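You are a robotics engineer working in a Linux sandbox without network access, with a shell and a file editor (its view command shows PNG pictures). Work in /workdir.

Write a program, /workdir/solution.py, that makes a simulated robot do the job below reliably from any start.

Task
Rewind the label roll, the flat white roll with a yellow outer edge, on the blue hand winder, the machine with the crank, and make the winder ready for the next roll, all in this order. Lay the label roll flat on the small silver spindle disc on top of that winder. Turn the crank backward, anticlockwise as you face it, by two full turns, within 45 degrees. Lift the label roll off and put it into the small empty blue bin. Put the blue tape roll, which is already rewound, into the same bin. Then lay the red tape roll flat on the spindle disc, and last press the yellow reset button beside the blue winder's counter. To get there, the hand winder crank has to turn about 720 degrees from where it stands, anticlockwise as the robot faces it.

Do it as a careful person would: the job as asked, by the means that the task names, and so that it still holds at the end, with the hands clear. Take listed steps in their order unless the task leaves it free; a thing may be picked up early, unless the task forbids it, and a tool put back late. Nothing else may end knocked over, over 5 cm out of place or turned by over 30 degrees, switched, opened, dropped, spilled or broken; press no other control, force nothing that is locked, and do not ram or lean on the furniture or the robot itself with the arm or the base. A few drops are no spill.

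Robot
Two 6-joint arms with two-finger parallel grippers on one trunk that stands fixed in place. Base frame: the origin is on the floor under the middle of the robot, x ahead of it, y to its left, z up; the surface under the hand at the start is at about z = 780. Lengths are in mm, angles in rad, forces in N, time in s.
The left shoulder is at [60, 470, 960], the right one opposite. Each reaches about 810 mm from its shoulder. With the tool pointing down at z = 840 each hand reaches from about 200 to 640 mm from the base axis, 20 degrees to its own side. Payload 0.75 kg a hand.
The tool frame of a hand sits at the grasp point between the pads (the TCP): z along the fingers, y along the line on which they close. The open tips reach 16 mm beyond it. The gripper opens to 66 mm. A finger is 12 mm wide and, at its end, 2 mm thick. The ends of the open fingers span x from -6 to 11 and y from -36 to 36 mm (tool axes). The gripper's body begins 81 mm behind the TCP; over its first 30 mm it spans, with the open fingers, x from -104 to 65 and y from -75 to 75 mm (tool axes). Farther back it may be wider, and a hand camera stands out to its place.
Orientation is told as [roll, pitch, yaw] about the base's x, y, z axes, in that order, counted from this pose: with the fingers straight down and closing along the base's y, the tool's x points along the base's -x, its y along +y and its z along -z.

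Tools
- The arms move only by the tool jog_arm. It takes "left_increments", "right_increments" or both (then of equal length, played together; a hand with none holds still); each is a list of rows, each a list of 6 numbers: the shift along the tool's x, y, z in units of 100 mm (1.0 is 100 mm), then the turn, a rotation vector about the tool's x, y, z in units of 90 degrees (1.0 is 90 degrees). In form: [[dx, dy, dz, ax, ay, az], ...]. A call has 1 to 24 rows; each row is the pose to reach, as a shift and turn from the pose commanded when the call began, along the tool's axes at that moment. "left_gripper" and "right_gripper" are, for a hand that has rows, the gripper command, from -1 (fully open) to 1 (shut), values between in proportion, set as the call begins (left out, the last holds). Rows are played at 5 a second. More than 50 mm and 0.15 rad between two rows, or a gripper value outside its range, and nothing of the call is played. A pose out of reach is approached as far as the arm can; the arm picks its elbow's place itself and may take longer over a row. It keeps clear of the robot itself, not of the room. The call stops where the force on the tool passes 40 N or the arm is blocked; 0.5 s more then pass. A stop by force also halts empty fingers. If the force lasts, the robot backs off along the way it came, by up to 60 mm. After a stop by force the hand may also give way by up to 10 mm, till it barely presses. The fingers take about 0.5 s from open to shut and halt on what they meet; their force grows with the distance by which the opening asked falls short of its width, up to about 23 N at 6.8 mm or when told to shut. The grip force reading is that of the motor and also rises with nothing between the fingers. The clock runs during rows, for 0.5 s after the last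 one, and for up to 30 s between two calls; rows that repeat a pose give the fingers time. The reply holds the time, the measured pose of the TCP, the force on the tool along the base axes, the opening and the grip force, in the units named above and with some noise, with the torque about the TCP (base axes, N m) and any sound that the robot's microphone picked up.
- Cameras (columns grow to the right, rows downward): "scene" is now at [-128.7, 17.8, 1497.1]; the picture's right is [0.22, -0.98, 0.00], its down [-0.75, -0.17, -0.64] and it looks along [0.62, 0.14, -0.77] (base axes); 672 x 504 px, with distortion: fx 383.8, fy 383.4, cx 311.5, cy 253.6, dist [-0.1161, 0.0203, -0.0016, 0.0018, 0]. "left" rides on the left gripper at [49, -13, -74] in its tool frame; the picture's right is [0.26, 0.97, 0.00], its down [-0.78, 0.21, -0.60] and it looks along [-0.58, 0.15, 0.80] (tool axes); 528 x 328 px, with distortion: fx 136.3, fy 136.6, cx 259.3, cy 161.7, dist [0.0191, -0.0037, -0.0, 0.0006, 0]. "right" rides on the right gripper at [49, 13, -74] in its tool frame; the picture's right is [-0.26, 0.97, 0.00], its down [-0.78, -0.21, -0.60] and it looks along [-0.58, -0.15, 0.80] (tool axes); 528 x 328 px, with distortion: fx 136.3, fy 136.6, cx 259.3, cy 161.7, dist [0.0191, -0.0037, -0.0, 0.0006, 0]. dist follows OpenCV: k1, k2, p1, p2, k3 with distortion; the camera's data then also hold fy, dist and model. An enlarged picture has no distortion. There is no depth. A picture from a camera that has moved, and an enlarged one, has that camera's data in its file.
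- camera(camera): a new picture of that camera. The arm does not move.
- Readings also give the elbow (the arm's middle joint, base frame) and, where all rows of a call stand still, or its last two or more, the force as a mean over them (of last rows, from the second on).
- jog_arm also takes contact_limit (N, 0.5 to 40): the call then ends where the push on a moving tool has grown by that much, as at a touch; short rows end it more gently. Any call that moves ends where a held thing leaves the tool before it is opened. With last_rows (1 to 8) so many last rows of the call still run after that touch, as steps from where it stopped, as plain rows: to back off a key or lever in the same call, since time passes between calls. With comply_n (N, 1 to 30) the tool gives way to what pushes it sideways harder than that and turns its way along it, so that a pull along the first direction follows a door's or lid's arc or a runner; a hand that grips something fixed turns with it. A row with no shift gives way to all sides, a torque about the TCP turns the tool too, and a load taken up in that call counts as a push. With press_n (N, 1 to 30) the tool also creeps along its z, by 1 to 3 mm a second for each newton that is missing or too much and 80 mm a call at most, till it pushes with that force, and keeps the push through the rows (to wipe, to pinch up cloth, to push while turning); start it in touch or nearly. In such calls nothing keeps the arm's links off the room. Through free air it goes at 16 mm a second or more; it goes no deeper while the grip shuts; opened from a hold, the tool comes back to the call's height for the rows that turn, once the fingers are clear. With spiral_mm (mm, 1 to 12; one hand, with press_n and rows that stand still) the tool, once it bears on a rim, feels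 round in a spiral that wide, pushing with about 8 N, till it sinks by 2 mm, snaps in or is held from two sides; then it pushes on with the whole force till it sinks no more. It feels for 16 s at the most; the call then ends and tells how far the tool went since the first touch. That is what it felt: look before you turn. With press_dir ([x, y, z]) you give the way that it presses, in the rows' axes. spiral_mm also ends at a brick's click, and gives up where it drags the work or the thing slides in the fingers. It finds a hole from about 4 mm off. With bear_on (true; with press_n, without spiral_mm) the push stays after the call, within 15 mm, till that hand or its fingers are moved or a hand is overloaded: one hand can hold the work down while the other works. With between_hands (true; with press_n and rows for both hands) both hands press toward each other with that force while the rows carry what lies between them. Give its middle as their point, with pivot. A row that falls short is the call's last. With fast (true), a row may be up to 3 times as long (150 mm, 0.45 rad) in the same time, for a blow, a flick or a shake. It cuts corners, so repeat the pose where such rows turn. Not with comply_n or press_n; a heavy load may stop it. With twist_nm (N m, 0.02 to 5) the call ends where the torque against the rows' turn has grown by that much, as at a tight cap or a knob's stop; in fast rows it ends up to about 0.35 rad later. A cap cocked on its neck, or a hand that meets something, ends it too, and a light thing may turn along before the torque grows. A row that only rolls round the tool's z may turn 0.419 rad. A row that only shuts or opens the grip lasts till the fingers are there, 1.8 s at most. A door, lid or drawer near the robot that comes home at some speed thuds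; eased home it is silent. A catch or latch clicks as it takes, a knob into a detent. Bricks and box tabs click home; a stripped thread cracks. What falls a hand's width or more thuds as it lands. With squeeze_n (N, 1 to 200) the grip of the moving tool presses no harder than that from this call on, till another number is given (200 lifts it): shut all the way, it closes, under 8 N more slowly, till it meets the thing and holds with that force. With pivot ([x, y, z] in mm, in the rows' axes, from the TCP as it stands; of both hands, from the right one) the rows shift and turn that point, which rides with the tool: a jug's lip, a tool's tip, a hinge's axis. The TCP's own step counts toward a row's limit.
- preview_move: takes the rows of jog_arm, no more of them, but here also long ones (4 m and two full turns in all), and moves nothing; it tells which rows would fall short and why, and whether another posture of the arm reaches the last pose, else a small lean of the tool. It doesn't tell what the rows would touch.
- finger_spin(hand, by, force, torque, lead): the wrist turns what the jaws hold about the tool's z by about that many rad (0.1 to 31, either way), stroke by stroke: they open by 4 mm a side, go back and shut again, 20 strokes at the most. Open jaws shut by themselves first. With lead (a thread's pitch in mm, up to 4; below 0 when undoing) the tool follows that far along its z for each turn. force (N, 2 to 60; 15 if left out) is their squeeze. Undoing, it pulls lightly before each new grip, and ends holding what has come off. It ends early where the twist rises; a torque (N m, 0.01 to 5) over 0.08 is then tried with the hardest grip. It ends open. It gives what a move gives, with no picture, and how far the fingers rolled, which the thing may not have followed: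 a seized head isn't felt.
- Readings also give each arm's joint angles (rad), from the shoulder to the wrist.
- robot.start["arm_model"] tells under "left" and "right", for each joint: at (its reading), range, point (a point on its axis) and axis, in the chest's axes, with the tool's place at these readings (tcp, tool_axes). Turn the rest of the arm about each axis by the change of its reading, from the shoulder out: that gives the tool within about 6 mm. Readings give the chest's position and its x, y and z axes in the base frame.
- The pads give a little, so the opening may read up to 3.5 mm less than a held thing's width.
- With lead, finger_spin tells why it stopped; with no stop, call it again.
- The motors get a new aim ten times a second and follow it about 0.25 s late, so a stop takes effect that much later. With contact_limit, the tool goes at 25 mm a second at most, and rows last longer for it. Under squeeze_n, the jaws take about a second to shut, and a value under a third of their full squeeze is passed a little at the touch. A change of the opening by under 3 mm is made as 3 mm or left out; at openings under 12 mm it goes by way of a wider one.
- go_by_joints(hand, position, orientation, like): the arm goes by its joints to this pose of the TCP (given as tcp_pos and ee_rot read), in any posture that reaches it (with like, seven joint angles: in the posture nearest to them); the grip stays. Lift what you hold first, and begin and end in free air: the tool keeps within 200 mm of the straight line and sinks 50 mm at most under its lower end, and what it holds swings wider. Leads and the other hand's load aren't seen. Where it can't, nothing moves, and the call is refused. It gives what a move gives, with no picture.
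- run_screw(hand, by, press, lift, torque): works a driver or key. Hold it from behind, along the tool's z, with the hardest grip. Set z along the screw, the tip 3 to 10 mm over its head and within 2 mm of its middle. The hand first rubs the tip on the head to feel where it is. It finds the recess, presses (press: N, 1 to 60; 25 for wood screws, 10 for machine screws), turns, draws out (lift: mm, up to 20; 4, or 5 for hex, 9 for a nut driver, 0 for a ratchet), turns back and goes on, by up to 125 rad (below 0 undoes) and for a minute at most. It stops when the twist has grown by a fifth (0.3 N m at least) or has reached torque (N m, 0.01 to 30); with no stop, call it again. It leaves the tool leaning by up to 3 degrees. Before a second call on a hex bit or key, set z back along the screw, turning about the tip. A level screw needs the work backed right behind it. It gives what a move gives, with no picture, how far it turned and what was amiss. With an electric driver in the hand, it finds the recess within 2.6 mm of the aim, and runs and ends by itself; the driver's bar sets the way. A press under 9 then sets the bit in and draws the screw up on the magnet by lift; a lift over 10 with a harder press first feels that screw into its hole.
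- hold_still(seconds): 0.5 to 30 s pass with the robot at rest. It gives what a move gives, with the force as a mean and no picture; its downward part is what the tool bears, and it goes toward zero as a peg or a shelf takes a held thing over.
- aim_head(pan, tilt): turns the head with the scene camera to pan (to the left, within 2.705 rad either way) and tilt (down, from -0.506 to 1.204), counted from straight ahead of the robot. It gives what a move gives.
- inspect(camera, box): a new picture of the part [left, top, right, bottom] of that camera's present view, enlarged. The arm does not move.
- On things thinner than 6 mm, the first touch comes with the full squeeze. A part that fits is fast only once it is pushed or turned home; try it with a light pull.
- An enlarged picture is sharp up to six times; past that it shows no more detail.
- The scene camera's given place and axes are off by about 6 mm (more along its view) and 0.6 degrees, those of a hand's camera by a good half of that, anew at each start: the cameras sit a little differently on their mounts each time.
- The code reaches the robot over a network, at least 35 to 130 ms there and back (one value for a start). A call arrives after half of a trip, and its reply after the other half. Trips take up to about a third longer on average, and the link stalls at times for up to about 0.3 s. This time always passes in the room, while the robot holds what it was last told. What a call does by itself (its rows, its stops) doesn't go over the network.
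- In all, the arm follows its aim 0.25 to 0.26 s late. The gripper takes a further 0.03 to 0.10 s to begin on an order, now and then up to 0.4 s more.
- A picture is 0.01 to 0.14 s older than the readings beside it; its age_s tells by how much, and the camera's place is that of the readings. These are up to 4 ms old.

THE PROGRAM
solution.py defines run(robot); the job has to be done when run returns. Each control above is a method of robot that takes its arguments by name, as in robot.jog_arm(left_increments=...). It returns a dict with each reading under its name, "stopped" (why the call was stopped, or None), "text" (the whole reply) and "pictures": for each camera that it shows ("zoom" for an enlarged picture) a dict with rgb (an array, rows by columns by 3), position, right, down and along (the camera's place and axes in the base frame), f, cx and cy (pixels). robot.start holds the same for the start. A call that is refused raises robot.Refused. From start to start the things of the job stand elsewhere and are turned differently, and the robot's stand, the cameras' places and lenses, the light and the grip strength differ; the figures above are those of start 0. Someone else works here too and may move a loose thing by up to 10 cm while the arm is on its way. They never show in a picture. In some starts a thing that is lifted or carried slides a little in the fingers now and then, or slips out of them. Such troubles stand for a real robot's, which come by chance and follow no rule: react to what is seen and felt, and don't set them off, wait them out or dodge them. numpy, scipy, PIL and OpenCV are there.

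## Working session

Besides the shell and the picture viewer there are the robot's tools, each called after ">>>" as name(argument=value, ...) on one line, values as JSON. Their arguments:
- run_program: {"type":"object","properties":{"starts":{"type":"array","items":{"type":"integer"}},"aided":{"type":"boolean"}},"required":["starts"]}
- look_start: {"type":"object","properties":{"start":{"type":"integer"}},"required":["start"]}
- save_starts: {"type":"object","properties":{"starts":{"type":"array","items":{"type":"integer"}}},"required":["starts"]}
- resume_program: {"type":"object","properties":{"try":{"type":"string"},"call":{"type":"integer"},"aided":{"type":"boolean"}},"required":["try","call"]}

Start 0 reads:
t: 0.0
left_tcp_pos: [312.2, 279.3, 1146.2]
left_ee_rot: [0.005, 0.007, 0.0]
left_ft_force: [0.5, -1.2, 0.2]
left_torque: [-0.02, 0.05, 0.01]
left_opening: 66.0
left_gripper_force: 0.0
left_joint angles: [0.648, -0.101, 0.0, 1.396, 0.0, 1.855, 0.646]
left_elbow: [83.0, 452.1, 1264.0]
right_tcp_pos: [300.5, -470.3, 1158.2]
right_ee_rot: [0.002, 0.009, -0.003]
right_ft_force: [0.4, -0.9, -1.3]
right_torque: [-0.04, -0.09, 0.01]
right_opening: 66.0
right_gripper_force: 0.0
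right_joint angles: [-0.002, -0.335, 0.0, 1.583, 0.002, 1.902, 0.002]
right_elbow: [17.9, -470.2, 1263.0]
chest position: [-0.0, 0.2, 960.0]
chest axes: [[1.0, 0.0, 0.0], [0.0, 1.0, 0.0], [0.0, 0.0, 1.0]]
head pan, tilt: [0.223, 0.88]
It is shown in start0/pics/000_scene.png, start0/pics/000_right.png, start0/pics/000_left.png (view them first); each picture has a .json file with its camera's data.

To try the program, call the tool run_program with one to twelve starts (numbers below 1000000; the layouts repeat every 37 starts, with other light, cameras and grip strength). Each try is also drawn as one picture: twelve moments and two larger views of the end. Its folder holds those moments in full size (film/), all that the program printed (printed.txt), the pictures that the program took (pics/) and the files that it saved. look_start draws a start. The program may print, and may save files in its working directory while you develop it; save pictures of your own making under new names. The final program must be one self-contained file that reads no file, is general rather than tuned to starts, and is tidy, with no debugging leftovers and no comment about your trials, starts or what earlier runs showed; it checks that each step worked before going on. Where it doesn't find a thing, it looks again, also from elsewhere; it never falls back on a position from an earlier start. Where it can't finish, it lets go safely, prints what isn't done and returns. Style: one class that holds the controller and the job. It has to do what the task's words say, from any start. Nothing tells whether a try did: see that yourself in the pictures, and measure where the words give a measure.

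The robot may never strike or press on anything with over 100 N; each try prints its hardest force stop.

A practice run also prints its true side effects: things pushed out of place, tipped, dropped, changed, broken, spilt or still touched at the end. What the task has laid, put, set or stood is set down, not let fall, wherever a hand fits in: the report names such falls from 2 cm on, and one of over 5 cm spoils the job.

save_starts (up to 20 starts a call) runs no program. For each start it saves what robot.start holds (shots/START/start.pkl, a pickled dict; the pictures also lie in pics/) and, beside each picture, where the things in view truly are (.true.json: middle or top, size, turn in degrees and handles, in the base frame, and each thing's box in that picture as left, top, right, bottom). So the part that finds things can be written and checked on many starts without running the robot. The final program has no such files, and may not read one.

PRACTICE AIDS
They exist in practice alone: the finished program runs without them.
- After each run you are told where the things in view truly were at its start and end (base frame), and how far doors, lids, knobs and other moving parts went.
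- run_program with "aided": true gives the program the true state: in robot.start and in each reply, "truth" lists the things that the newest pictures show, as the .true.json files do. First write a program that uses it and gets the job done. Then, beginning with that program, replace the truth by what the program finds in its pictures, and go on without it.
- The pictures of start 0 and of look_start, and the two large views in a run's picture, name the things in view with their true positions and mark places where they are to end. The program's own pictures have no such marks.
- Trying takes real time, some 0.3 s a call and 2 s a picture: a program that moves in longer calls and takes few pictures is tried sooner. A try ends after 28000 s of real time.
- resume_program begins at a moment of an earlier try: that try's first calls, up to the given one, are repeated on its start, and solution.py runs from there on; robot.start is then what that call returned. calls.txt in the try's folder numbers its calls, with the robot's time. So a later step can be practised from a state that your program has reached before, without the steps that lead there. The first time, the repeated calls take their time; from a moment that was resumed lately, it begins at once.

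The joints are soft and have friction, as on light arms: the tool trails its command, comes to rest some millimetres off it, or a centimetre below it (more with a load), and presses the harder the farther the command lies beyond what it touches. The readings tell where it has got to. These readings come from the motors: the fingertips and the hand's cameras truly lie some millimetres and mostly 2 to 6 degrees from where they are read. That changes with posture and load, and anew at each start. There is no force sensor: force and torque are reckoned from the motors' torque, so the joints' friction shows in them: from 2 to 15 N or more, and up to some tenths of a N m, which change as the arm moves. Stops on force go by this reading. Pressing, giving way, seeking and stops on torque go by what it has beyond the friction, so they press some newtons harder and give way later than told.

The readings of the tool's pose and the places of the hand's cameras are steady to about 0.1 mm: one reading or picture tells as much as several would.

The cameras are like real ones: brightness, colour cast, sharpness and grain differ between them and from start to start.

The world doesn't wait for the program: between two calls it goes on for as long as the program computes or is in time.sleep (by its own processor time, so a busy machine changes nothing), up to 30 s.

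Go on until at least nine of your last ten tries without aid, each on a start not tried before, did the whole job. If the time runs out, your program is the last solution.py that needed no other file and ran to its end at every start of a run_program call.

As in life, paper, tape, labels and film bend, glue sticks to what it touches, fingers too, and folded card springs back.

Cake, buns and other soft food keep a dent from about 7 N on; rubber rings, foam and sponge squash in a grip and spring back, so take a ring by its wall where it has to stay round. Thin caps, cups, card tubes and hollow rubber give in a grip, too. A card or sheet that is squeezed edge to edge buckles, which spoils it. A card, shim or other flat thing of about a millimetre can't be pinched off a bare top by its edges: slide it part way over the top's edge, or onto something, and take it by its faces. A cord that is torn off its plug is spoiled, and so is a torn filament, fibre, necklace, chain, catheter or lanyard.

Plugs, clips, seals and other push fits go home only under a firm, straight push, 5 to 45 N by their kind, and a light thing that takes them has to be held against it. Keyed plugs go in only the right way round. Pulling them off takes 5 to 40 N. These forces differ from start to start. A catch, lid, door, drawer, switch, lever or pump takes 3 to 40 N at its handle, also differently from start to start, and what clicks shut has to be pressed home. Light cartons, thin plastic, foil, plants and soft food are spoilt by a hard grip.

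```bash
cd /workdir; ls -laR . | head -50; cat start0/pics/*.json; nproc; free -g; python3 -c "import cv2, scipy, numpy; print(cv2.__version__, scipy.__version__, numpy.__version__)"; pip list 2>/dev/null
```

```text
.:
total 16
drwxr-xr-x  4 agent agent 4096 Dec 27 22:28 .
drwxr-xr-x 22 root  root  4096 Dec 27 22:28 ..
drwxr-xr-x  2 agent agent 4096 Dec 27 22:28 pics
drwxr-xr-x  3 agent agent 4096 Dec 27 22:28 start0

./pics:
total 8
drwxr-xr-x 2 agent agent 4096 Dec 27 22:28 .
drwxr-xr-x 4 agent agent 4096 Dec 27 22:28 ..

./start0:
total 12
drwxr-xr-x 3 agent agent 4096 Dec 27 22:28 .
drwxr-xr-x 4 agent agent 4096 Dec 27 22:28 ..
drwxr-xr-x 2 agent agent 4096 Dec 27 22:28 pics

./start0/pics:
total 988
drwxr-xr-x 2 agent agent   4096 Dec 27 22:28 .
drwxr-xr-x 3 agent agent   4096 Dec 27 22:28 ..
-rw-r--r-- 1 agent agent    271 Jan  1  1970 000_left.json
-rw-r--r-- 1 agent agent 252849 Jan  1  1970 000_left.png
-rw-r--r-- 1 agent agent    273 Jan  1  1970 000_right.json
-rw-r--r-- 1 agent agent 227737 Jan  1  1970 000_right.png
-rw-r--r-- 1 agent agent    274 Jan  1  1970 000_scene.json
-rw-r--r-- 1 agent agent 507880 Jan  1  1970 000_scene.png
{"position": [264.5, 267.3, 1220.0], "right": [-0.2569, 0.9665, 0.0066], "down": [0.7791, 0.203, 0.5931], "along": [0.5718, 0.1575, -0.8051], "f": 136.3, "cx": 259.3, "cy": 161.7, "fy": 136.6, "dist": [0.0191, -0.0037, -0.0, 0.0006, 0], "model": "radial", "age_s": 0.049}{"position": [252.2, -456.2, 1232.3], "right": [0.2586, 0.966, -0.0001], "down": [0.7792, -0.2085, 0.5911], "along": [0.5709, -0.1528, -0.8067], "f": 136.3, "cx": 259.3, "cy": 161.7, "fy": 136.6, "dist": [0.0191, -0.0037, -0.0, 0.0006, 0], "model": "radial", "age_s": 0.02}{"position": [-128.7, 17.8, 1497.1], "right": [0.221, -0.9753, 0.0], "down": [-0.7514, -0.1703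, -0.6376], "along": [0.6218, 0.1409, -0.7704], "f": 383.8, "cx": 311.5, "cy": 253.6, "fy": 383.4, "dist": [-0.1161, 0.0203, -0.0016, 0.0018, 0], "model": "radial", "age_s": 0.033}2
               total        used        free      shared  buff/cache   available
Mem:               3           0           3           0           0           3
Swap:              0           0           0
4.12.0 1.16.1 2.3.5
```

View /workdir/start0/pics/000_scene.png

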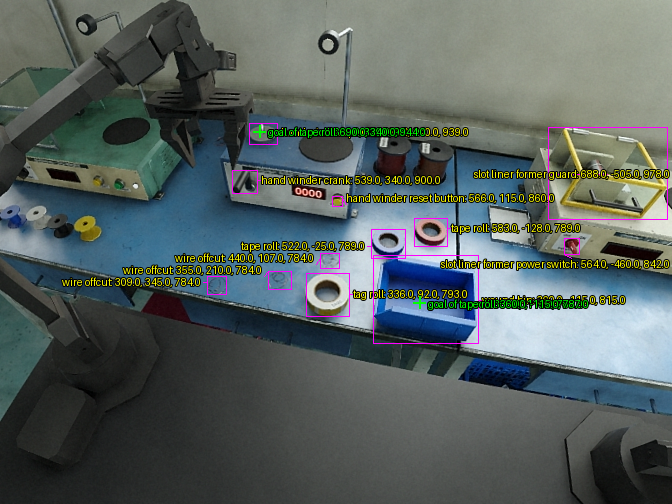

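View /workdir/start0/pics/000_right.png

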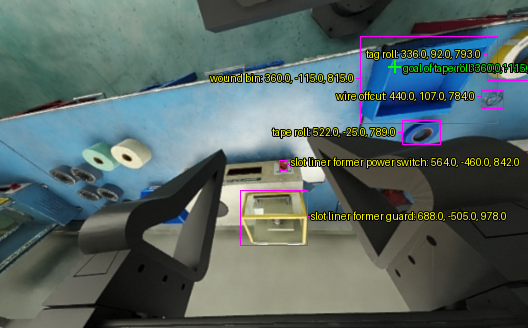

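View /workdir/start0/pics/000_left.png

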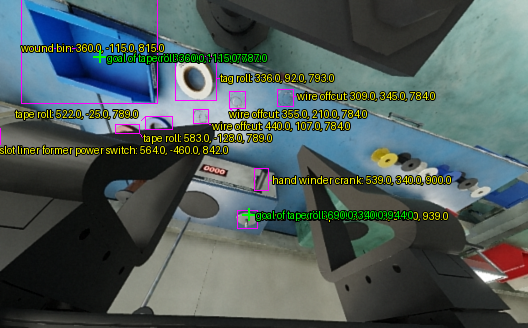

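>>> save_starts(starts=[0,1,2,3,4,5,6,7,8,9,10,11,12,13,14,15,16,17,18,19])

```text
shots/0: start.pkl, pics/000_scene.true.json, pics/000_right.true.json, pics/000_left.true.json
shots/1: start.pkl, pics/000_scene.true.json, pics/000_right.true.json, pics/000_left.true.json
shots/2: start.pkl, pics/000_scene.true.json, pics/000_right.true.json, pics/000_left.true.json
shots/3: start.pkl, pics/000_scene.true.json, pics/000_right.true.json, pics/000_left.true.json
shots/4: start.pkl, pics/000_scene.true.json, pics/000_right.true.json, pics/000_left.true.json
shots/5: start.pkl, pics/000_scene.true.json, pics/000_right.true.json, pics/000_left.true.json
shots/6: start.pkl, pics/000_scene.true.json, pics/000_right.true.json, pics/000_left.true.json
shots/7: start.pkl, pics/000_scene.true.json, pics/000_right.true.json, pics/000_left.true.json
shots/8: start.pkl, pics/000_scene.true.json, pics/000_right.true.json, pics/000_left.true.json
shots/9: start.pkl, pics/000_scene.true.json, pics/000_right.true.json, pics/000_left.true.json
shots/10: start.pkl, pics/000_scene.true.json, pics/000_right.true.json, pics/000_left.true.json
shots/11: start.pkl, pics/000_scene.true.json, pics/000_right.true.json, pics/000_left.true.json
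shots/12: start.pkl, pics/000_scene.true.json, pics/000_right.true.json, pics/000_left.true.json
shots/13: start.pkl, pics/000_scene.true.json, pics/000_right.true.json, pics/000_left.true.json
shots/14: start.pkl, pics/000_scene.true.json, pics/000_right.true.json, pics/000_left.true.json
shots/15: start.pkl, pics/000_scene.true.json, pics/000_right.true.json, pics/000_left.true.json
shots/16: start.pkl, pics/000_scene.true.json, pics/000_right.true.json, pics/000_left.true.json
shots/17: start.pkl, pics/000_scene.true.json, pics/000_right.true.json, pics/000_left.true.json
shots/18: start.pkl, pics/000_scene.true.json, pics/000_right.true.json, pics/000_left.true.json
shots/19: start.pkl, pics/000_scene.true.json, pics/000_right.true.json, pics/000_left.true.json
```

>>> look_start(start=1)

```text
t: 0.0
left_tcp_pos: [357.3, 376.3, 1146.6]
left_ee_rot: [0.003, 0.009, 0.0]
left_ft_force: [0.2, 0.5, -0.1]
left_torque: [0.01, -0.03, 0.04]
left_opening: 66.0
left_gripper_force: 0.0
left_joint angles: [0.305, -0.115, 0.0, 1.41, 0.0, 1.855, 0.305]
left_elbow: [83.8, 463.0, 1265.0]
right_tcp_pos: [300.2, -470.8, 1158.8]
right_ee_rot: [-0.002, 0.003, 0.002]
right_ft_force: [0.7, 0.0, -1.4]
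right_torque: [-0.02, -0.03, 0.02]
right_opening: 66.0
right_gripper_force: 0.1
right_joint angles: [0.0, -0.337, 0.0, 1.583, -0.002, 1.901, -0.003]
right_elbow: [17.0, -470.0, 1263.0]
chest position: [-0.0, -0.1, 960.0]
chest axes: [[1.0, 0.0, 0.0], [0.0, 1.0, 0.0], [0.0, 0.0, 1.0]]
head pan, tilt: [0.283, 0.922]
pictures: runs/002_start1/pics/000_scene.png, runs/002_start1/pics/000_right.png, runs/002_start1/pics/000_left.png
```

```bash
cd /workdir; cat shots/0/pics/000_scene.true.json; echo; ls shots/0/pics; python3 -c "
import pickle
d=pickle.load(open('shots/0/start.pkl','rb'))
for k,v in d.items():
    if k=='pictures':
        for c,p in v.items(): print(c,{a:(b.shape if a=='rgb' else b) for a,b in p.items()})
    else: print(k,':',v)
"
```

```text
{"time_s": 0.0, "things": [{"name": "tag roll", "centre": [336.0, 92.0, 793.0], "size": [96.0, 91.0, 26.0], "yaw": -46.0, "tilt": 0, "foot_top_z": [780.0, 806.0], "box": [306, 273, 349, 316]}, {"name": "hand winder spindle", "top": [690.0, 340.0, 944.0], "size": [68.0, 68.0], "yaw": -90.0}, {"name": "hand winder crank", "centre": [539.0, 340.0, 900.0], "handles": [[514.0, 340.0, 920.0]], "moves": "turns", "axis": [1.0, 0.0, 0.0], "pivot": [579.0, 340.0, 865.0], "now": -0.0, "shut_open": [0.0, 360.0], "box": [232, 170, 257, 193]}, {"name": "wound bin", "centre": [360.0, -115.0, 815.0], "size": [146.0, 200.0, 70.0], "yaw": -180.0, "tilt": 0, "foot_top_z": [780.0, 850.0], "box": [373, 255, 478, 343]}, {"name": "tape roll", "centre": [522.0, -25.0, 789.0], "size": [80.0, 76.0, 19.0], "yaw": -99.0, "tilt": 0, "foot_top_z": [780.0, 799.0], "box": [371, 229, 405, 258]}, {"name": "tape roll", "centre": [583.0, -128.0, 789.0], "size": [80.0, 76.0, 19.0], "yaw": -90.0, "tilt": 0, "foot_top_z": [780.0, 799.0], "box": [414, 218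, 447, 246]}, {"name": "hand winder reset button", "centre": [566.0, 115.0, 860.0], "handles": [[560.0, 115.0, 860.0]], "moves": "slides", "axis": [1.0, 0.0, 0.0], "now": -0.0, "shut_open": [0.0, 6.0], "box": [332, 196, 342, 206]}, {"name": "wire offcut", "centre": [309.0, 345.0, 784.0], "size": [45.0, 43.0, 8.0], "yaw": 58.0, "tilt": 0, "foot_top_z": [780.0, 788.0], "box": [207, 276, 226, 294]}, {"name": "wire offcut", "centre": [355.0, 210.0, 784.0], "size": [45.0, 42.0, 8.0], "yaw": -1.0, "tilt": 0, "foot_top_z": [780.0, 788.0], "box": [268, 271, 291, 289]}, {"name": "slot liner former power switch", "centre": [564.0, -460.0, 842.0], "handles": [[558.0, -460.0, 842.0]], "moves": "turns", "axis": [1.0, 0.0, 0.0], "pivot": [579.0, -460.0, 842.0], "now": 0.0, "shut_open": [0.0, 90.0], "box": [564, 238, 579, 254]}, {"name": "wire offcut", "centre": [440.0, 107.0, 784.0], "size": [43.0, 35.0, 8.0], "yaw": -111.0, "tilt": 0, "foot_top_z": [780.0, 788.0], "box": [320, 253, 339, 268]}, {"name": "slot liner former guard", "centre": [688.0, -505.0, 978.0], "handles": [[585.0, -505.0, 965.0]], "moves": "turns", "axis": [0.0, 1.0, 0.0], "pivot": [795.0, -505.0, 1010.0], "now": -0.0, "shut_open": [0.0, 95.0], "box": [548, 127, 667, 219]}, {"name": "hand winder spindle", "centre": [690.0, 340.0, 939.0], "moves": "turns", "axis": [0.0, 0.0, 1.0], "pivot": [690.0, 340.0, 930.0], "now": -0.0, "shut_open": [0.0, 360.0], "box": [249, 123, 277, 144]}]}
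000_left.json
000_left.png
000_left.true.json
000_right.json
000_right.png
000_right.true.json
000_scene.json
000_scene.png
000_scene.true.json
stopped : None
text : t: 0.0
left_tcp_pos: [312.2, 279.3, 1146.2]
left_ee_rot: [0.005, 0.007, 0.0]
left_ft_force: [0.5, -1.2, 0.2]
left_torque: [-0.02, 0.05, 0.01]
left_opening: 66.0
left_gripper_force: 0.0
left_joint angles: [0.648, -0.101, 0.0, 1.396, 0.0, 1.855, 0.646]
left_elbow: [83.0, 452.1, 1264.0]
right_tcp_pos: [300.5, -470.3, 1158.2]
right_ee_rot: [0.002, 0.009, -0.003]
right_ft_force: [0.4, -0.9, -1.3]
right_torque: [-0.04, -0.09, 0.01]
right_opening: 66.0
right_gripper_force: 0.0
right_joint angles: [-0.002, -0.335, 0.0, 1.583, 0.002, 1.902, 0.002]
right_elbow: [17.9, -470.2, 1263.0]
chest position: [-0.0, 0.2, 960.0]
chest axes: [[1.0, 0.0, 0.0], [0.0, 1.0, 0.0], [0.0, 0.0, 1.0]]
head pan, tilt: [0.223, 0.88]
t : 0.0
left_tcp_pos : [312.2, 279.3, 1146.2]
left_ee_rot : [0.005, 0.007, 0.0]
left_ft_force : [0.5, -1.2, 0.2]
left_torque : [-0.02, 0.05, 0.01]
left_opening : 66.0
left_gripper_force : 0.0
left_joint angles : [0.648, -0.101, 0.0, 1.396, 0.0, 1.855, 0.646]
left_elbow : [83.0, 452.1, 1264.0]
right_tcp_pos : [300.5, -470.3, 1158.2]
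right_ee_rot : [0.002, 0.009, -0.003]
right_ft_force : [0.4, -0.9, -1.3]
right_torque : [-0.04, -0.09, 0.01]
right_opening : 66.0
right_gripper_force : 0.0
right_joint angles : [-0.002, -0.335, 0.0, 1.583, 0.002, 1.902, 0.002]
right_elbow : [17.9, -470.2, 1263.0]
chest position : [-0.0, 0.2, 960.0]
chest axes : [[1.0, 0.0, 0.0], [0.0, 1.0, 0.0], [0.0, 0.0, 1.0]]
head pan, tilt : [0.223, 0.88]
scene {'position': array([-128.7,   17.8, 1497.1]), 'right': array([ 0.221 , -0.9753,  0.    ]), 'down': array([-0.7514, -0.1703, -0.6376]), 'along': array([ 0.6218,  0.1409, -0.7704]), 'f': 383.8, 'cx': 311.5, 'cy': 253.6, 'fy': 383.4, 'dist': array([-0.1161,  0.0203, -0.0016,  0.0018,  0.    ]), 'model': 'radial', 'age_s': 0.033, 'rgb': (504, 672, 3)}
right {'position': array([ 252.2, -456.2, 1232.3]), 'right': array([ 2.586e-01,  9.660e-01, -1.000e-04]), 'down': array([ 0.7792, -0.2085,  0.5911]), 'along': array([ 0.5709, -0.1528, -0.8067]), 'f': 136.3, 'cx': 259.3, 'cy': 161.7, 'fy': 136.6, 'dist': array([ 0.0191, -0.0037, -0.    ,  0.0006,  0.    ]), 'model': 'radial', 'age_s': 0.02, 'rgb': (328, 528, 3)}
left {'position': array([ 264.5,  267.3, 1220. ]), 'right': array([-0.2569,  0.9665,  0.0066]), 'down': array([0.7791, 0.203 , 0.5931]), 'along': array([ 0.5718,  0.1575, -0.8051]), 'f': 136.3, 'cx': 259.3, 'cy': 161.7, 'fy': 136.6, 'dist': array([ 0.0191, -0.0037, -0.    ,  0.0006,  0.    ]), 'model': 'radial', 'age_s': 0.049, 'rgb': (328, 528, 3)}
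arm_model : {'left': {'at': [0.64769, -0.10071, 0.0, 1.39661, 0.00052, 1.85494, 0.64647], 'range': [[-3.05433, 3.05433], [-1.81514, 1.22173], [0.0, 0.0], [0.03491, 3.10669], [-3.05433, 3.05433], [-1.8326, 2.19911], [-3.05433, 3.05433]], 'point': [[60.0, 470.0, -48.0], [60.0, 470.0, 0.0], [60.0, 470.0, 0.0], [83.2, 452.5, 304.5], [236.7, 336.3, 358.7], [313.5, 278.3, 385.9], [312.7, 278.8, 281.2]], 'axis': [[0.0, 0.0, -1.0], [0.6033, 0.7975, 0.0], [0.0, 0.0, 0.0], [0.6033, 0.7975, 0.0], [-0.7676, 0.5806, -0.2714], [0.6034, 0.7974, -0.0005], [0.0077, -0.0052, 1.0]], 'slides': [False, False, False, False, False, False, False], 'tcp': [312.0, 279.3, 186.2], 'tool_axes': [[-1.0, 0.0004, 0.0069], [0.0004, 1.0, 0.0052], [-0.0069, 0.0052, -1.0]]}, 'right': {'at': [-0.0014, -0.33458, 0.0, 1.58336, 0.00157, 1.90189, 0.00209], 'range': [[-3.05433, 3.05433], [-1.81514, 1.22173], [0.0, 0.0], [0.03491, 3.10669], [-3.05433, 3.05433], [-1.8326, 2.19911], [-3.05433, 3.05433]], 'point': [[60.0, -470.0, -48.1], [60.0, -470.0, 0.0], [60.0, -470.0, 0.0], [17.7, -469.9, 302.9], [207.5, -470.2, 366.2], [302.3, -470.3, 397.8], [301.4, -470.2, 293.1]], 'axis': [[0.0, 0.0, 1.0], [0.0014, 1.0, 0.0], [0.0, 0.0, 0.0], [0.0014, 1.0, 0.0], [0.9486, -0.0014, 0.3164], [0.0009, 1.0, 0.0015], [-0.0092, 0.0015, -1.0]], 'slides': [False, False, False, False, False, False, False], 'tcp': [300.6, -470.1, 198.1], 'tool_axes': [[-1.0, 0.0038, 0.0084], [0.0038, 1.0, 0.0014], [-0.0084, 0.0015, -1.0]]}}
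```

>>> save_starts(starts=[20,21,22,23,24,25,26,27,28,29,30,31,32,33,34,35,36])

```text
shots/20: start.pkl, pics/000_scene.true.json, pics/000_right.true.json, pics/000_left.true.json
shots/21: start.pkl, pics/000_scene.true.json, pics/000_right.true.json, pics/000_left.true.json
shots/22: start.pkl, pics/000_scene.true.json, pics/000_right.true.json, pics/000_left.true.json
shots/23: start.pkl, pics/000_scene.true.json, pics/000_right.true.json, pics/000_left.true.json
shots/24: start.pkl, pics/000_scene.true.json, pics/000_right.true.json, pics/000_left.true.json
shots/25: start.pkl, pics/000_scene.true.json, pics/000_right.true.json, pics/000_left.true.json
shots/26: start.pkl, pics/000_scene.true.json, pics/000_right.true.json, pics/000_left.true.json
shots/27: start.pkl, pics/000_scene.true.json, pics/000_right.true.json, pics/000_left.true.json
shots/28: start.pkl, pics/000_scene.true.json, pics/000_right.true.json, pics/000_left.true.json
shots/29: start.pkl, pics/000_scene.true.json, pics/000_right.true.json, pics/000_left.true.json
shots/30: start.pkl, pics/000_scene.true.json, pics/000_right.true.json, pics/000_left.true.json
shots/31: start.pkl, pics/000_scene.true.json, pics/000_right.true.json, pics/000_left.true.json
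shots/32: start.pkl, pics/000_scene.true.json, pics/000_right.true.json, pics/000_left.true.json
shots/33: start.pkl, pics/000_scene.true.json, pics/000_right.true.json, pics/000_left.true.json
shots/34: start.pkl, pics/000_scene.true.json, pics/000_right.true.json, pics/000_left.true.json
shots/35: start.pkl, pics/000_scene.true.json, pics/000_right.true.json, pics/000_left.true.json
shots/36: start.pkl, pics/000_scene.true.json, pics/000_right.true.json, pics/000_left.true.json
```

```bash
cd /workdir; cat > tab.py <<'E'
import json,pickle,numpy as np
for s in range(37):
    T={}
    for c in ['scene','left','right']:
        for t in json.load(open(f'shots/{s}/pics/000_{c}.true.json'))['things']:
            T[(t['name'],tuple(t.get('centre',t.get('top'))))]=t
    d=pickle.load(open(f'shots/{s}/start.pkl','rb'))
    out=[]
    for (n,c),t in T.items():
        if n=='tag roll': out.append(f"tag{c}{t['size']}")
        if n=='tape roll': out.append(f"tape{c}{t['size']}")
        if n=='wound bin': out.append(f"bin{c}{t['size']} {t['yaw']}")
        if n=='hand winder crank': out.append(f"crank{t['pivot']}{t['handles']}{t['axis']}")
        if n=='hand winder reset button': out.append(f"btn{t['handles']}")
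        if n=='hand winder spindle' and 'top' in t: out.append(f"sp{t['top']}{t['size']}")
    print(s,' '.join(sorted(out)).replace('.0','').replace(', ',','), 'L',d['left_tcp_pos'],'R',d['right_tcp_pos'],d['head pan, tilt'],d['pictures']['scene']['position'])
E
python3 tab.py
```

```text
0 bin(360,-115,815)[146,200,70] -180 btn[[560,115,860]] crank[579,340,865][[514,340,920]][1,0,0] sp[690,340,944][68,68] tag(336,92,793)[96,91,26] tape(522,-25,789)[80,76,19] tape(583,-128,789)[80,76,19] L [312.2, 279.3, 1146.2] R [300.5, -470.3, 1158.2] [0.223, 0.88] [-128.7   17.8 1497.1]
1 bin(376,-56,815)[146,200,70] 163 btn[[560,165,860]] crank[579,390,865][[514,390,920]][1,0,0] sp[690,390,944][68,68] tag(370,147,793)[96,91,26] tape(540,100,789)[80,76,19] tape(620,-99,789)[80,76,19] L [357.3, 376.3, 1146.6] R [300.2, -470.8, 1158.8] [0.283, 0.922] [-132.2   21.8 1493.8]
2 bin(427,-85,815)[146,200,70] 84 btn[[560,115,860]] crank[579,340,865][[514,340,920]][1,0,0] sp[690,340,944][68,68] tag(354,100,793)[96,91,26] tape(530,54,789)[80,76,19] tape(617,-119,789)[80,76,19] L [272.9, 226.4, 1145.8] R [300.2, -469.9, 1158.1] [-0.007, 0.955] [-1.3120e+02 -6.0000e-01  1.4912e+03]
3 bin(391,-102,815)[146,200,70] 4 btn[[560,115,860]] crank[579,340,865][[514,340,920]][1,0,0] sp[690,340,944][68,68] tag(370,88,793)[96,91,26] tape(534,-49,789)[80,76,19] tape(646,-106,789)[80,76,19] L [301.7, 186.4, 1146.2] R [282.3, -69.6, 1144.7] [0.337, 0.682] [-122.    29.9 1513.9]
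4 bin(354,-65,815)[146,200,70] -180 btn[[560,165,860]] crank[579,390,865][[514,390,920]][1,0,0] sp[690,390,944][68,68] tag(325,120,793)[96,91,26] tape(544,76,789)[80,76,19] tape(624,-53,789)[80,76,19] L [329.7, 296.9, 1145.9] R [300.7, -470.1, 1157.9] [0.351, 0.731] [-124.3   30.2 1509.6]
5 bin(350,-165,815)[146,200,70] -180 btn[[560,65,860]] crank[579,290,865][[514,290,920]][1,0,0] sp[690,290,944][68,68] tag(320,-10,793)[96,91,26] tape(516,-55,789)[80,76,19] tape(556,-212,789)[80,76,19] L [259.1, 131.2, 1145.8] R [276.6, -88.7, 1145.1] [-0.054, 0.716] [-118.4   -4.8 1510.9]
6 bin(400,-88,815)[146,200,70] -180 btn[[560,115,860]] crank[579,340,865][[514,340,920]][1,0,0] sp[690,340,944][68,68] tag(329,92,793)[96,91,26] tape(552,47,789)[80,76,19] tape(643,-109,789)[80,76,19] L [289.8, 204.5, 1146.7] R [300.5, -470.0, 1158.1] [0.047, 0.929] [-129.6    3.7 1493.2]
7 bin(360,-165,815)[146,200,70] 180 btn[[560,65,860]] crank[579,290,865][[514,290,920]][1,0,0] sp[690,290,944][68,68] tag(332,14,793)[96,91,26] tape(506,-65,789)[80,76,19] tape(583,-190,789)[80,76,19] L [257.5, 134.2, 1145.0] R [277.7, -84.1, 1145.1] [0.007, 0.901] [-1.2790e+02  6.0000e-01  1.4954e+03]
8 bin(389,-159,815)[146,200,70] 12 btn[[560,65,860]] crank[579,290,865][[514,290,920]][1,0,0] sp[690,290,944][68,68] tag(370,48,793)[96,91,26] tape(556,-18,789)[80,76,19] tape(634,-169,789)[80,76,19] L [311.2, 170.6, 1145.7] R [282.4, -66.5, 1145.1] [-0.038, 0.756] [-120.1   -3.4 1507.5]
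9 bin(409,-118,815)[146,200,70] -99 btn[[610,65,860]] crank[629,290,865][[564,290,920]][1,0,0] sp[740,290,944][68,68] tag(422,46,793)[96,91,26] tape(582,-75,789)[80,76,19] tape(681,-194,789)[80,76,19] L [304.1, 182.2, 1145.4] R [276.3, -89.0, 1144.8] [-0.003, 0.836] [-1.2420e+02 -3.0000e-01  1.5006e+03]
10 bin(350,-65,815)[146,200,70] -180 btn[[560,165,860]] crank[579,390,865][[514,390,920]][1,0,0] sp[690,390,944][68,68] tag(320,90,793)[96,91,26] tape(558,48,789)[80,76,19] tape(630,-102,789)[80,76,19] L [277.8, 221.1, 1146.1] R [300.6, -469.9, 1158.4] [0.169, 0.89] [-128.4   13.4 1496.2]
11 bin(373,-115,815)[146,200,70] -180 btn[[560,115,860]] crank[579,340,865][[514,340,920]][1,0,0] sp[690,340,944][68,68] tag(344,96,793)[96,91,26] tape(516,-6,789)[80,76,19] tape(540,-135,789)[80,76,19] L [302.5, 184.2, 1173.1] R [281.0, -73.5, 1145.2] [0.201, 0.829] [-125.5   16.6 1501.2]
12 bin(394,-121,815)[146,200,70] 90 btn[[560,115,860]] crank[579,340,865][[514,340,920]][1,0,0] sp[690,340,944][68,68] tag(317,82,793)[96,91,26] tape(548,-18,789)[80,76,19] tape(569,-126,789)[80,76,19] L [277.8, 220.3, 1145.7] R [300.5, -469.6, 1158.5] [0.077, 0.829] [-124.1    6.5 1501.3]
13 bin(379,-161,815)[146,200,70] 71 btn[[560,65,860]] crank[579,290,865][[514,290,920]][1,0,0] sp[690,290,944][68,68] tag(389,34,793)[96,91,26] tape(564,-37,789)[80,76,19] tape(638,-208,789)[80,76,19] L [288.5, 206.9, 1145.9] R [300.4, -470.3, 1158.1] [0.175, 0.846] [-126.    14.2 1499.7]
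14 bin(372,-87,815)[146,200,70] 93 btn[[560,165,860]] crank[579,390,865][[514,390,920]][1,0,0] sp[690,390,944][68,68] tag(331,84,793)[96,91,26] tape(525,108,789)[80,76,19] tape(583,-65,789)[80,76,19] L [360.3, 392.3, 1146.2] R [300.4, -469.6, 1158.3] [0.199, 0.789] [-123.4   16.9 1504.6]
15 bin(343,-66,815)[146,200,70] 172 btn[[560,165,860]] crank[579,390,865][[514,390,920]][1,0,0] sp[690,390,944][68,68] tag(323,135,793)[96,91,26] tape(529,13,789)[80,76,19] tape(635,-79,789)[80,76,19] L [287.0, 304.2, 1173.8] R [300.3, -470.1, 1158.1] [0.401, 0.756] [-127.    34.  1507.4]
16 bin(399,-86,815)[146,200,70] -93 btn[[610,165,860]] crank[629,390,865][[564,390,920]][1,0,0] sp[740,390,944][68,68] tag(377,125,793)[96,91,26] tape(507,56,789)[80,76,19] tape(625,-69,789)[80,76,19] L [311.3, 321.2, 1147.2] R [300.6, -469.8, 1158.7] [0.25, 0.805] [-123.2   21.3 1501.2]
17 bin(364,-84,815)[146,200,70] -85 btn[[560,165,860]] crank[579,390,865][[514,390,920]][1,0,0] sp[690,390,944][68,68] tag(324,106,793)[96,91,26] tape(577,80,789)[80,76,19] tape(662,-107,789)[80,76,19] L [290.8, 301.3, 1190.7] R [300.7, -470.1, 1158.3] [0.141, 0.92] [-129.8   10.9 1493.9]
18 bin(372,-135,815)[146,200,70] 89 btn[[560,65,860]] crank[579,290,865][[514,290,920]][1,0,0] sp[690,290,944][68,68] tag(335,44,793)[96,91,26] tape(532,26,789)[80,76,19] tape(619,-125,789)[80,76,19] L [305.3, 180.2, 1146.1] R [300.8, -470.0, 1158.3] [-0.127, 0.885] [-127.5  -10.2 1496.7]
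19 bin(357,-65,815)[146,200,70] -180 btn[[560,165,860]] crank[579,390,865][[514,390,920]][1,0,0] sp[690,390,944][68,68] tag(311,109,793)[96,91,26] tape(497,28,789)[80,76,19] tape(614,-108,789)[80,76,19] L [271.9, 228.1, 1146.3] R [300.2, -469.7, 1158.4] [0.4, 0.74] [-126.3   34.1 1508.8]
20 bin(372,-115,815)[146,200,70] 180 btn[[560,115,860]] crank[579,340,865][[514,340,920]][1,0,0] sp[690,340,944][68,68] tag(319,60,793)[96,91,26] tape(528,-37,789)[80,76,19] tape(649,-79,789)[80,76,19] L [282.6, 213.7, 1146.9] R [281.0, -74.4, 1144.6] [-0.002, 0.941] [-130.4   -0.  1492.2]
21 bin(350,-65,815)[146,200,70] -180 btn[[560,165,860]] crank[579,390,865][[514,390,920]][1,0,0] sp[690,390,944][68,68] tag(327,125,793)[96,91,26] tape(532,60,789)[80,76,19] tape(590,-72,789)[80,76,19] L [313.9, 317.7, 1190.7] R [300.9, -470.1, 1158.7] [0.267, 0.766] [-123.7   22.8 1506.6]
22 bin(374,-165,815)[146,200,70] -180 btn[[560,65,860]] crank[579,290,865][[514,290,920]][1,0,0] sp[690,290,944][68,68] tag(330,25,793)[96,91,26] tape(524,-85,789)[80,76,19] tape(549,-211,789)[80,76,19] L [293.6, 198.3, 1146.2] R [272.6, -100.3, 1145.2] [0.19, 0.733] [-120.6   16.7 1509.4]
23 bin(393,-100,815)[146,200,70] 160 btn[[560,115,860]] crank[579,340,865][[514,340,920]][1,0,0] sp[690,340,944][68,68] tag(347,89,793)[96,91,26] tape(552,10,789)[80,76,19] tape(661,-99,789)[80,76,19] L [282.9, 213.6, 1179.9] R [300.2, -469.6, 1158.3] [-0.084, 0.787] [-122.    -7.1 1504.7]
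24 bin(417,-165,815)[146,200,70] 180 btn[[560,65,860]] crank[579,290,865][[514,290,920]][1,0,0] sp[690,290,944][68,68] tag(389,47,793)[96,91,26] tape(556,-79,789)[80,76,19] tape(663,-122,789)[80,76,19] L [300.9, 188.2, 1146.2] R [274.1, -95.9, 1144.3] [-0.031, 0.826] [-123.7   -2.6 1501.4]
25 bin(366,-115,815)[146,200,70] 180 btn[[560,115,860]] crank[579,340,865][[514,340,920]][1,0,0] sp[690,340,944][68,68] tag(323,69,793)[96,91,26] tape(493,-49,789)[80,76,19] tape(594,-96,789)[80,76,19] L [318.3, 271.5, 1146.1] R [280.4, -75.1, 1144.3] [0.199, 0.702] [-118.7   17.9 1511.6]
26 bin(353,-115,815)[146,200,70] -180 btn[[560,115,860]] crank[579,340,865][[514,340,920]][1,0,0] sp[690,340,944][68,68] tag(323,66,793)[96,91,26] tape(509,-60,789)[80,76,19] tape(634,-83,789)[80,76,19] L [268.8, 230.8, 1146.7] R [300.4, -469.6, 1158.5] [-0.077, 0.909] [-128.6   -6.1 1494.8]
27 bin(410,-117,815)[146,200,70] 174 btn[[560,115,860]] crank[579,340,865][[514,340,920]][1,0,0] sp[690,340,944][68,68] tag(319,73,793)[96,91,26] tape(549,-5,789)[80,76,19] tape(652,-145,789)[80,76,19] L [291.8, 202.1, 1146.5] R [300.7, -469.9, 1158.6] [-0.059, 0.883] [-127.    -4.7 1496.8]
28 bin(367,-100,815)[146,200,70] -12 btn[[560,115,860]] crank[579,340,865][[514,340,920]][1,0,0] sp[690,340,944][68,68] tag(370,84,793)[96,91,26] tape(543,17,789)[80,76,19] tape(659,-108,789)[80,76,19] L [276.2, 222.1, 1145.9] R [300.4, -470.2, 1158.2] [0.152, 0.798] [-123.1   12.8 1503.8]
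29 bin(374,-115,815)[146,200,70] -180 btn[[560,115,860]] crank[579,340,865][[514,340,920]][1,0,0] sp[690,340,944][68,68] tag(312,48,793)[96,91,26] tape(520,-97,789)[80,76,19] tape(673,-115,789)[80,76,19] L [289.7, 204.1, 1145.9] R [300.3, -470.4, 1158.1] [0.054, 0.771] [-121.     4.7 1506.1]
30 bin(367,-106,815)[146,200,70] -85 btn[[560,115,860]] crank[579,340,865][[514,340,920]][1,0,0] sp[690,340,944][68,68] tag(345,99,793)[96,91,26] tape(533,7,789)[80,76,19] tape(565,-99,789)[80,76,19] L [287.4, 208.1, 1147.1] R [300.5, -469.8, 1158.1] [0.138, 0.942] [-131.2   10.6 1492.2]
31 bin(359,-127,815)[146,200,70] -87 btn[[560,115,860]] crank[579,340,865][[514,340,920]][1,0,0] sp[690,340,944][68,68] tag(366,54,793)[96,91,26] tape(480,15,789)[80,76,19] tape(527,-106,789)[80,76,19] L [295.1, 196.6, 1146.0] R [283.4, -63.8, 1145.0] [-0.075, 0.791] [-122.1   -6.3 1504.4]
32 bin(368,-84,815)[146,200,70] -22 btn[[560,115,860]] crank[579,340,865][[514,340,920]][1,0,0] sp[690,340,944][68,68] tag(370,99,793)[96,91,26] tape(542,17,789)[80,76,19] tape(603,-125,789)[80,76,19] L [296.2, 195.2, 1146.0] R [300.8, -470.5, 1158.4] [0.339, 0.946] [-135.    25.3 1491.8]
33 bin(350,-165,815)[146,200,70] -180 btn[[560,65,860]] crank[579,290,865][[514,290,920]][1,0,0] sp[690,290,944][68,68] tag(319,35,793)[96,91,26] tape(512,47,789)[80,76,19] tape(619,-131,789)[80,76,19] L [278.5, 218.9, 1145.8] R [300.6, -469.9, 1157.8] [0.147, 0.792] [-122.8   12.4 1504.3]
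34 bin(371,-65,815)[146,200,70] -180 btn[[560,165,860]] crank[579,390,865][[514,390,920]][1,0,0] sp[690,390,944][68,68] tag(317,131,793)[96,91,26] tape(539,132,789)[80,76,19] tape(630,-95,789)[80,76,19] L [317.9, 272.9, 1146.2] R [300.6, -470.2, 1158.4] [0.403, 0.951] [-137.    29.8 1491.5]
35 bin(370,-93,815)[146,200,70] 91 btn[[560,65,860]] crank[579,290,865][[514,290,920]][1,0,0] sp[690,290,944][68,68] tag(369,47,793)[96,91,26] tape(544,-33,789)[80,76,19] tape(670,-179,789)[80,76,19] L [290.0, 204.0, 1145.9] R [274.4, -94.1, 1145.1] [0.049, 0.888] [-127.2    4.  1496.4]
36 bin(411,-107,815)[146,200,70] -103 btn[[560,115,860]] crank[579,340,865][[514,340,920]][1,0,0] sp[690,340,944][68,68] tag(315,55,793)[96,91,26] tape(534,56,789)[80,76,19] tape(609,-83,789)[80,76,19] L [294.0, 198.6, 1145.8] R [283.0, -63.4, 1144.1] [-0.091, 0.754] [-120.3   -7.8 1507.6]
```

```bash
cd /workdir; mkdir -p v; python3 -c "
import pickle,cv2,numpy as np
ims=[pickle.load(open(f'shots/{s}/start.pkl','rb'))['pictures']['scene']['rgb'] for s in range(37)]
print([i.shape for i in ims])
for k in range(6):
    a=[cv2.resize(i,(672,504)) for i in ims[k*6:k*6+6]]
    cv2.imwrite(f'v/m{k}.png',np.vstack([np.hstack(a[:3]),np.hstack(a[3:])])[...,::-1])
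cv2.imwrite('v/s0.png',cv2.resize(ims[0][20:380,150:520],None,fx=4,fy=4,interpolation=cv2.INTER_CUBIC)[...,::-1])
"
```

```text
[(504, 672, 3), (504, 672, 3), (504, 672, 3), (504, 672, 3), (504, 672, 3), (504, 672, 3), (504, 672, 3), (504, 672, 3), (504, 672, 3), (504, 672, 3), (504, 672, 3), (504, 672, 3), (504, 672, 3), (504, 672, 3), (504, 672, 3), (504, 672, 3), (504, 672, 3), (504, 672, 3), (504, 672, 3), (504, 672, 3), (504, 672, 3), (504, 672, 3), (504, 672, 3), (504, 672, 3), (504, 672, 3), (504, 672, 3), (504, 672, 3), (504, 672, 3), (504, 672, 3), (504, 672, 3), (504, 672, 3), (504, 672, 3), (504, 672, 3), (504, 672, 3), (504, 672, 3), (504, 672, 3), (504, 672, 3)]
```

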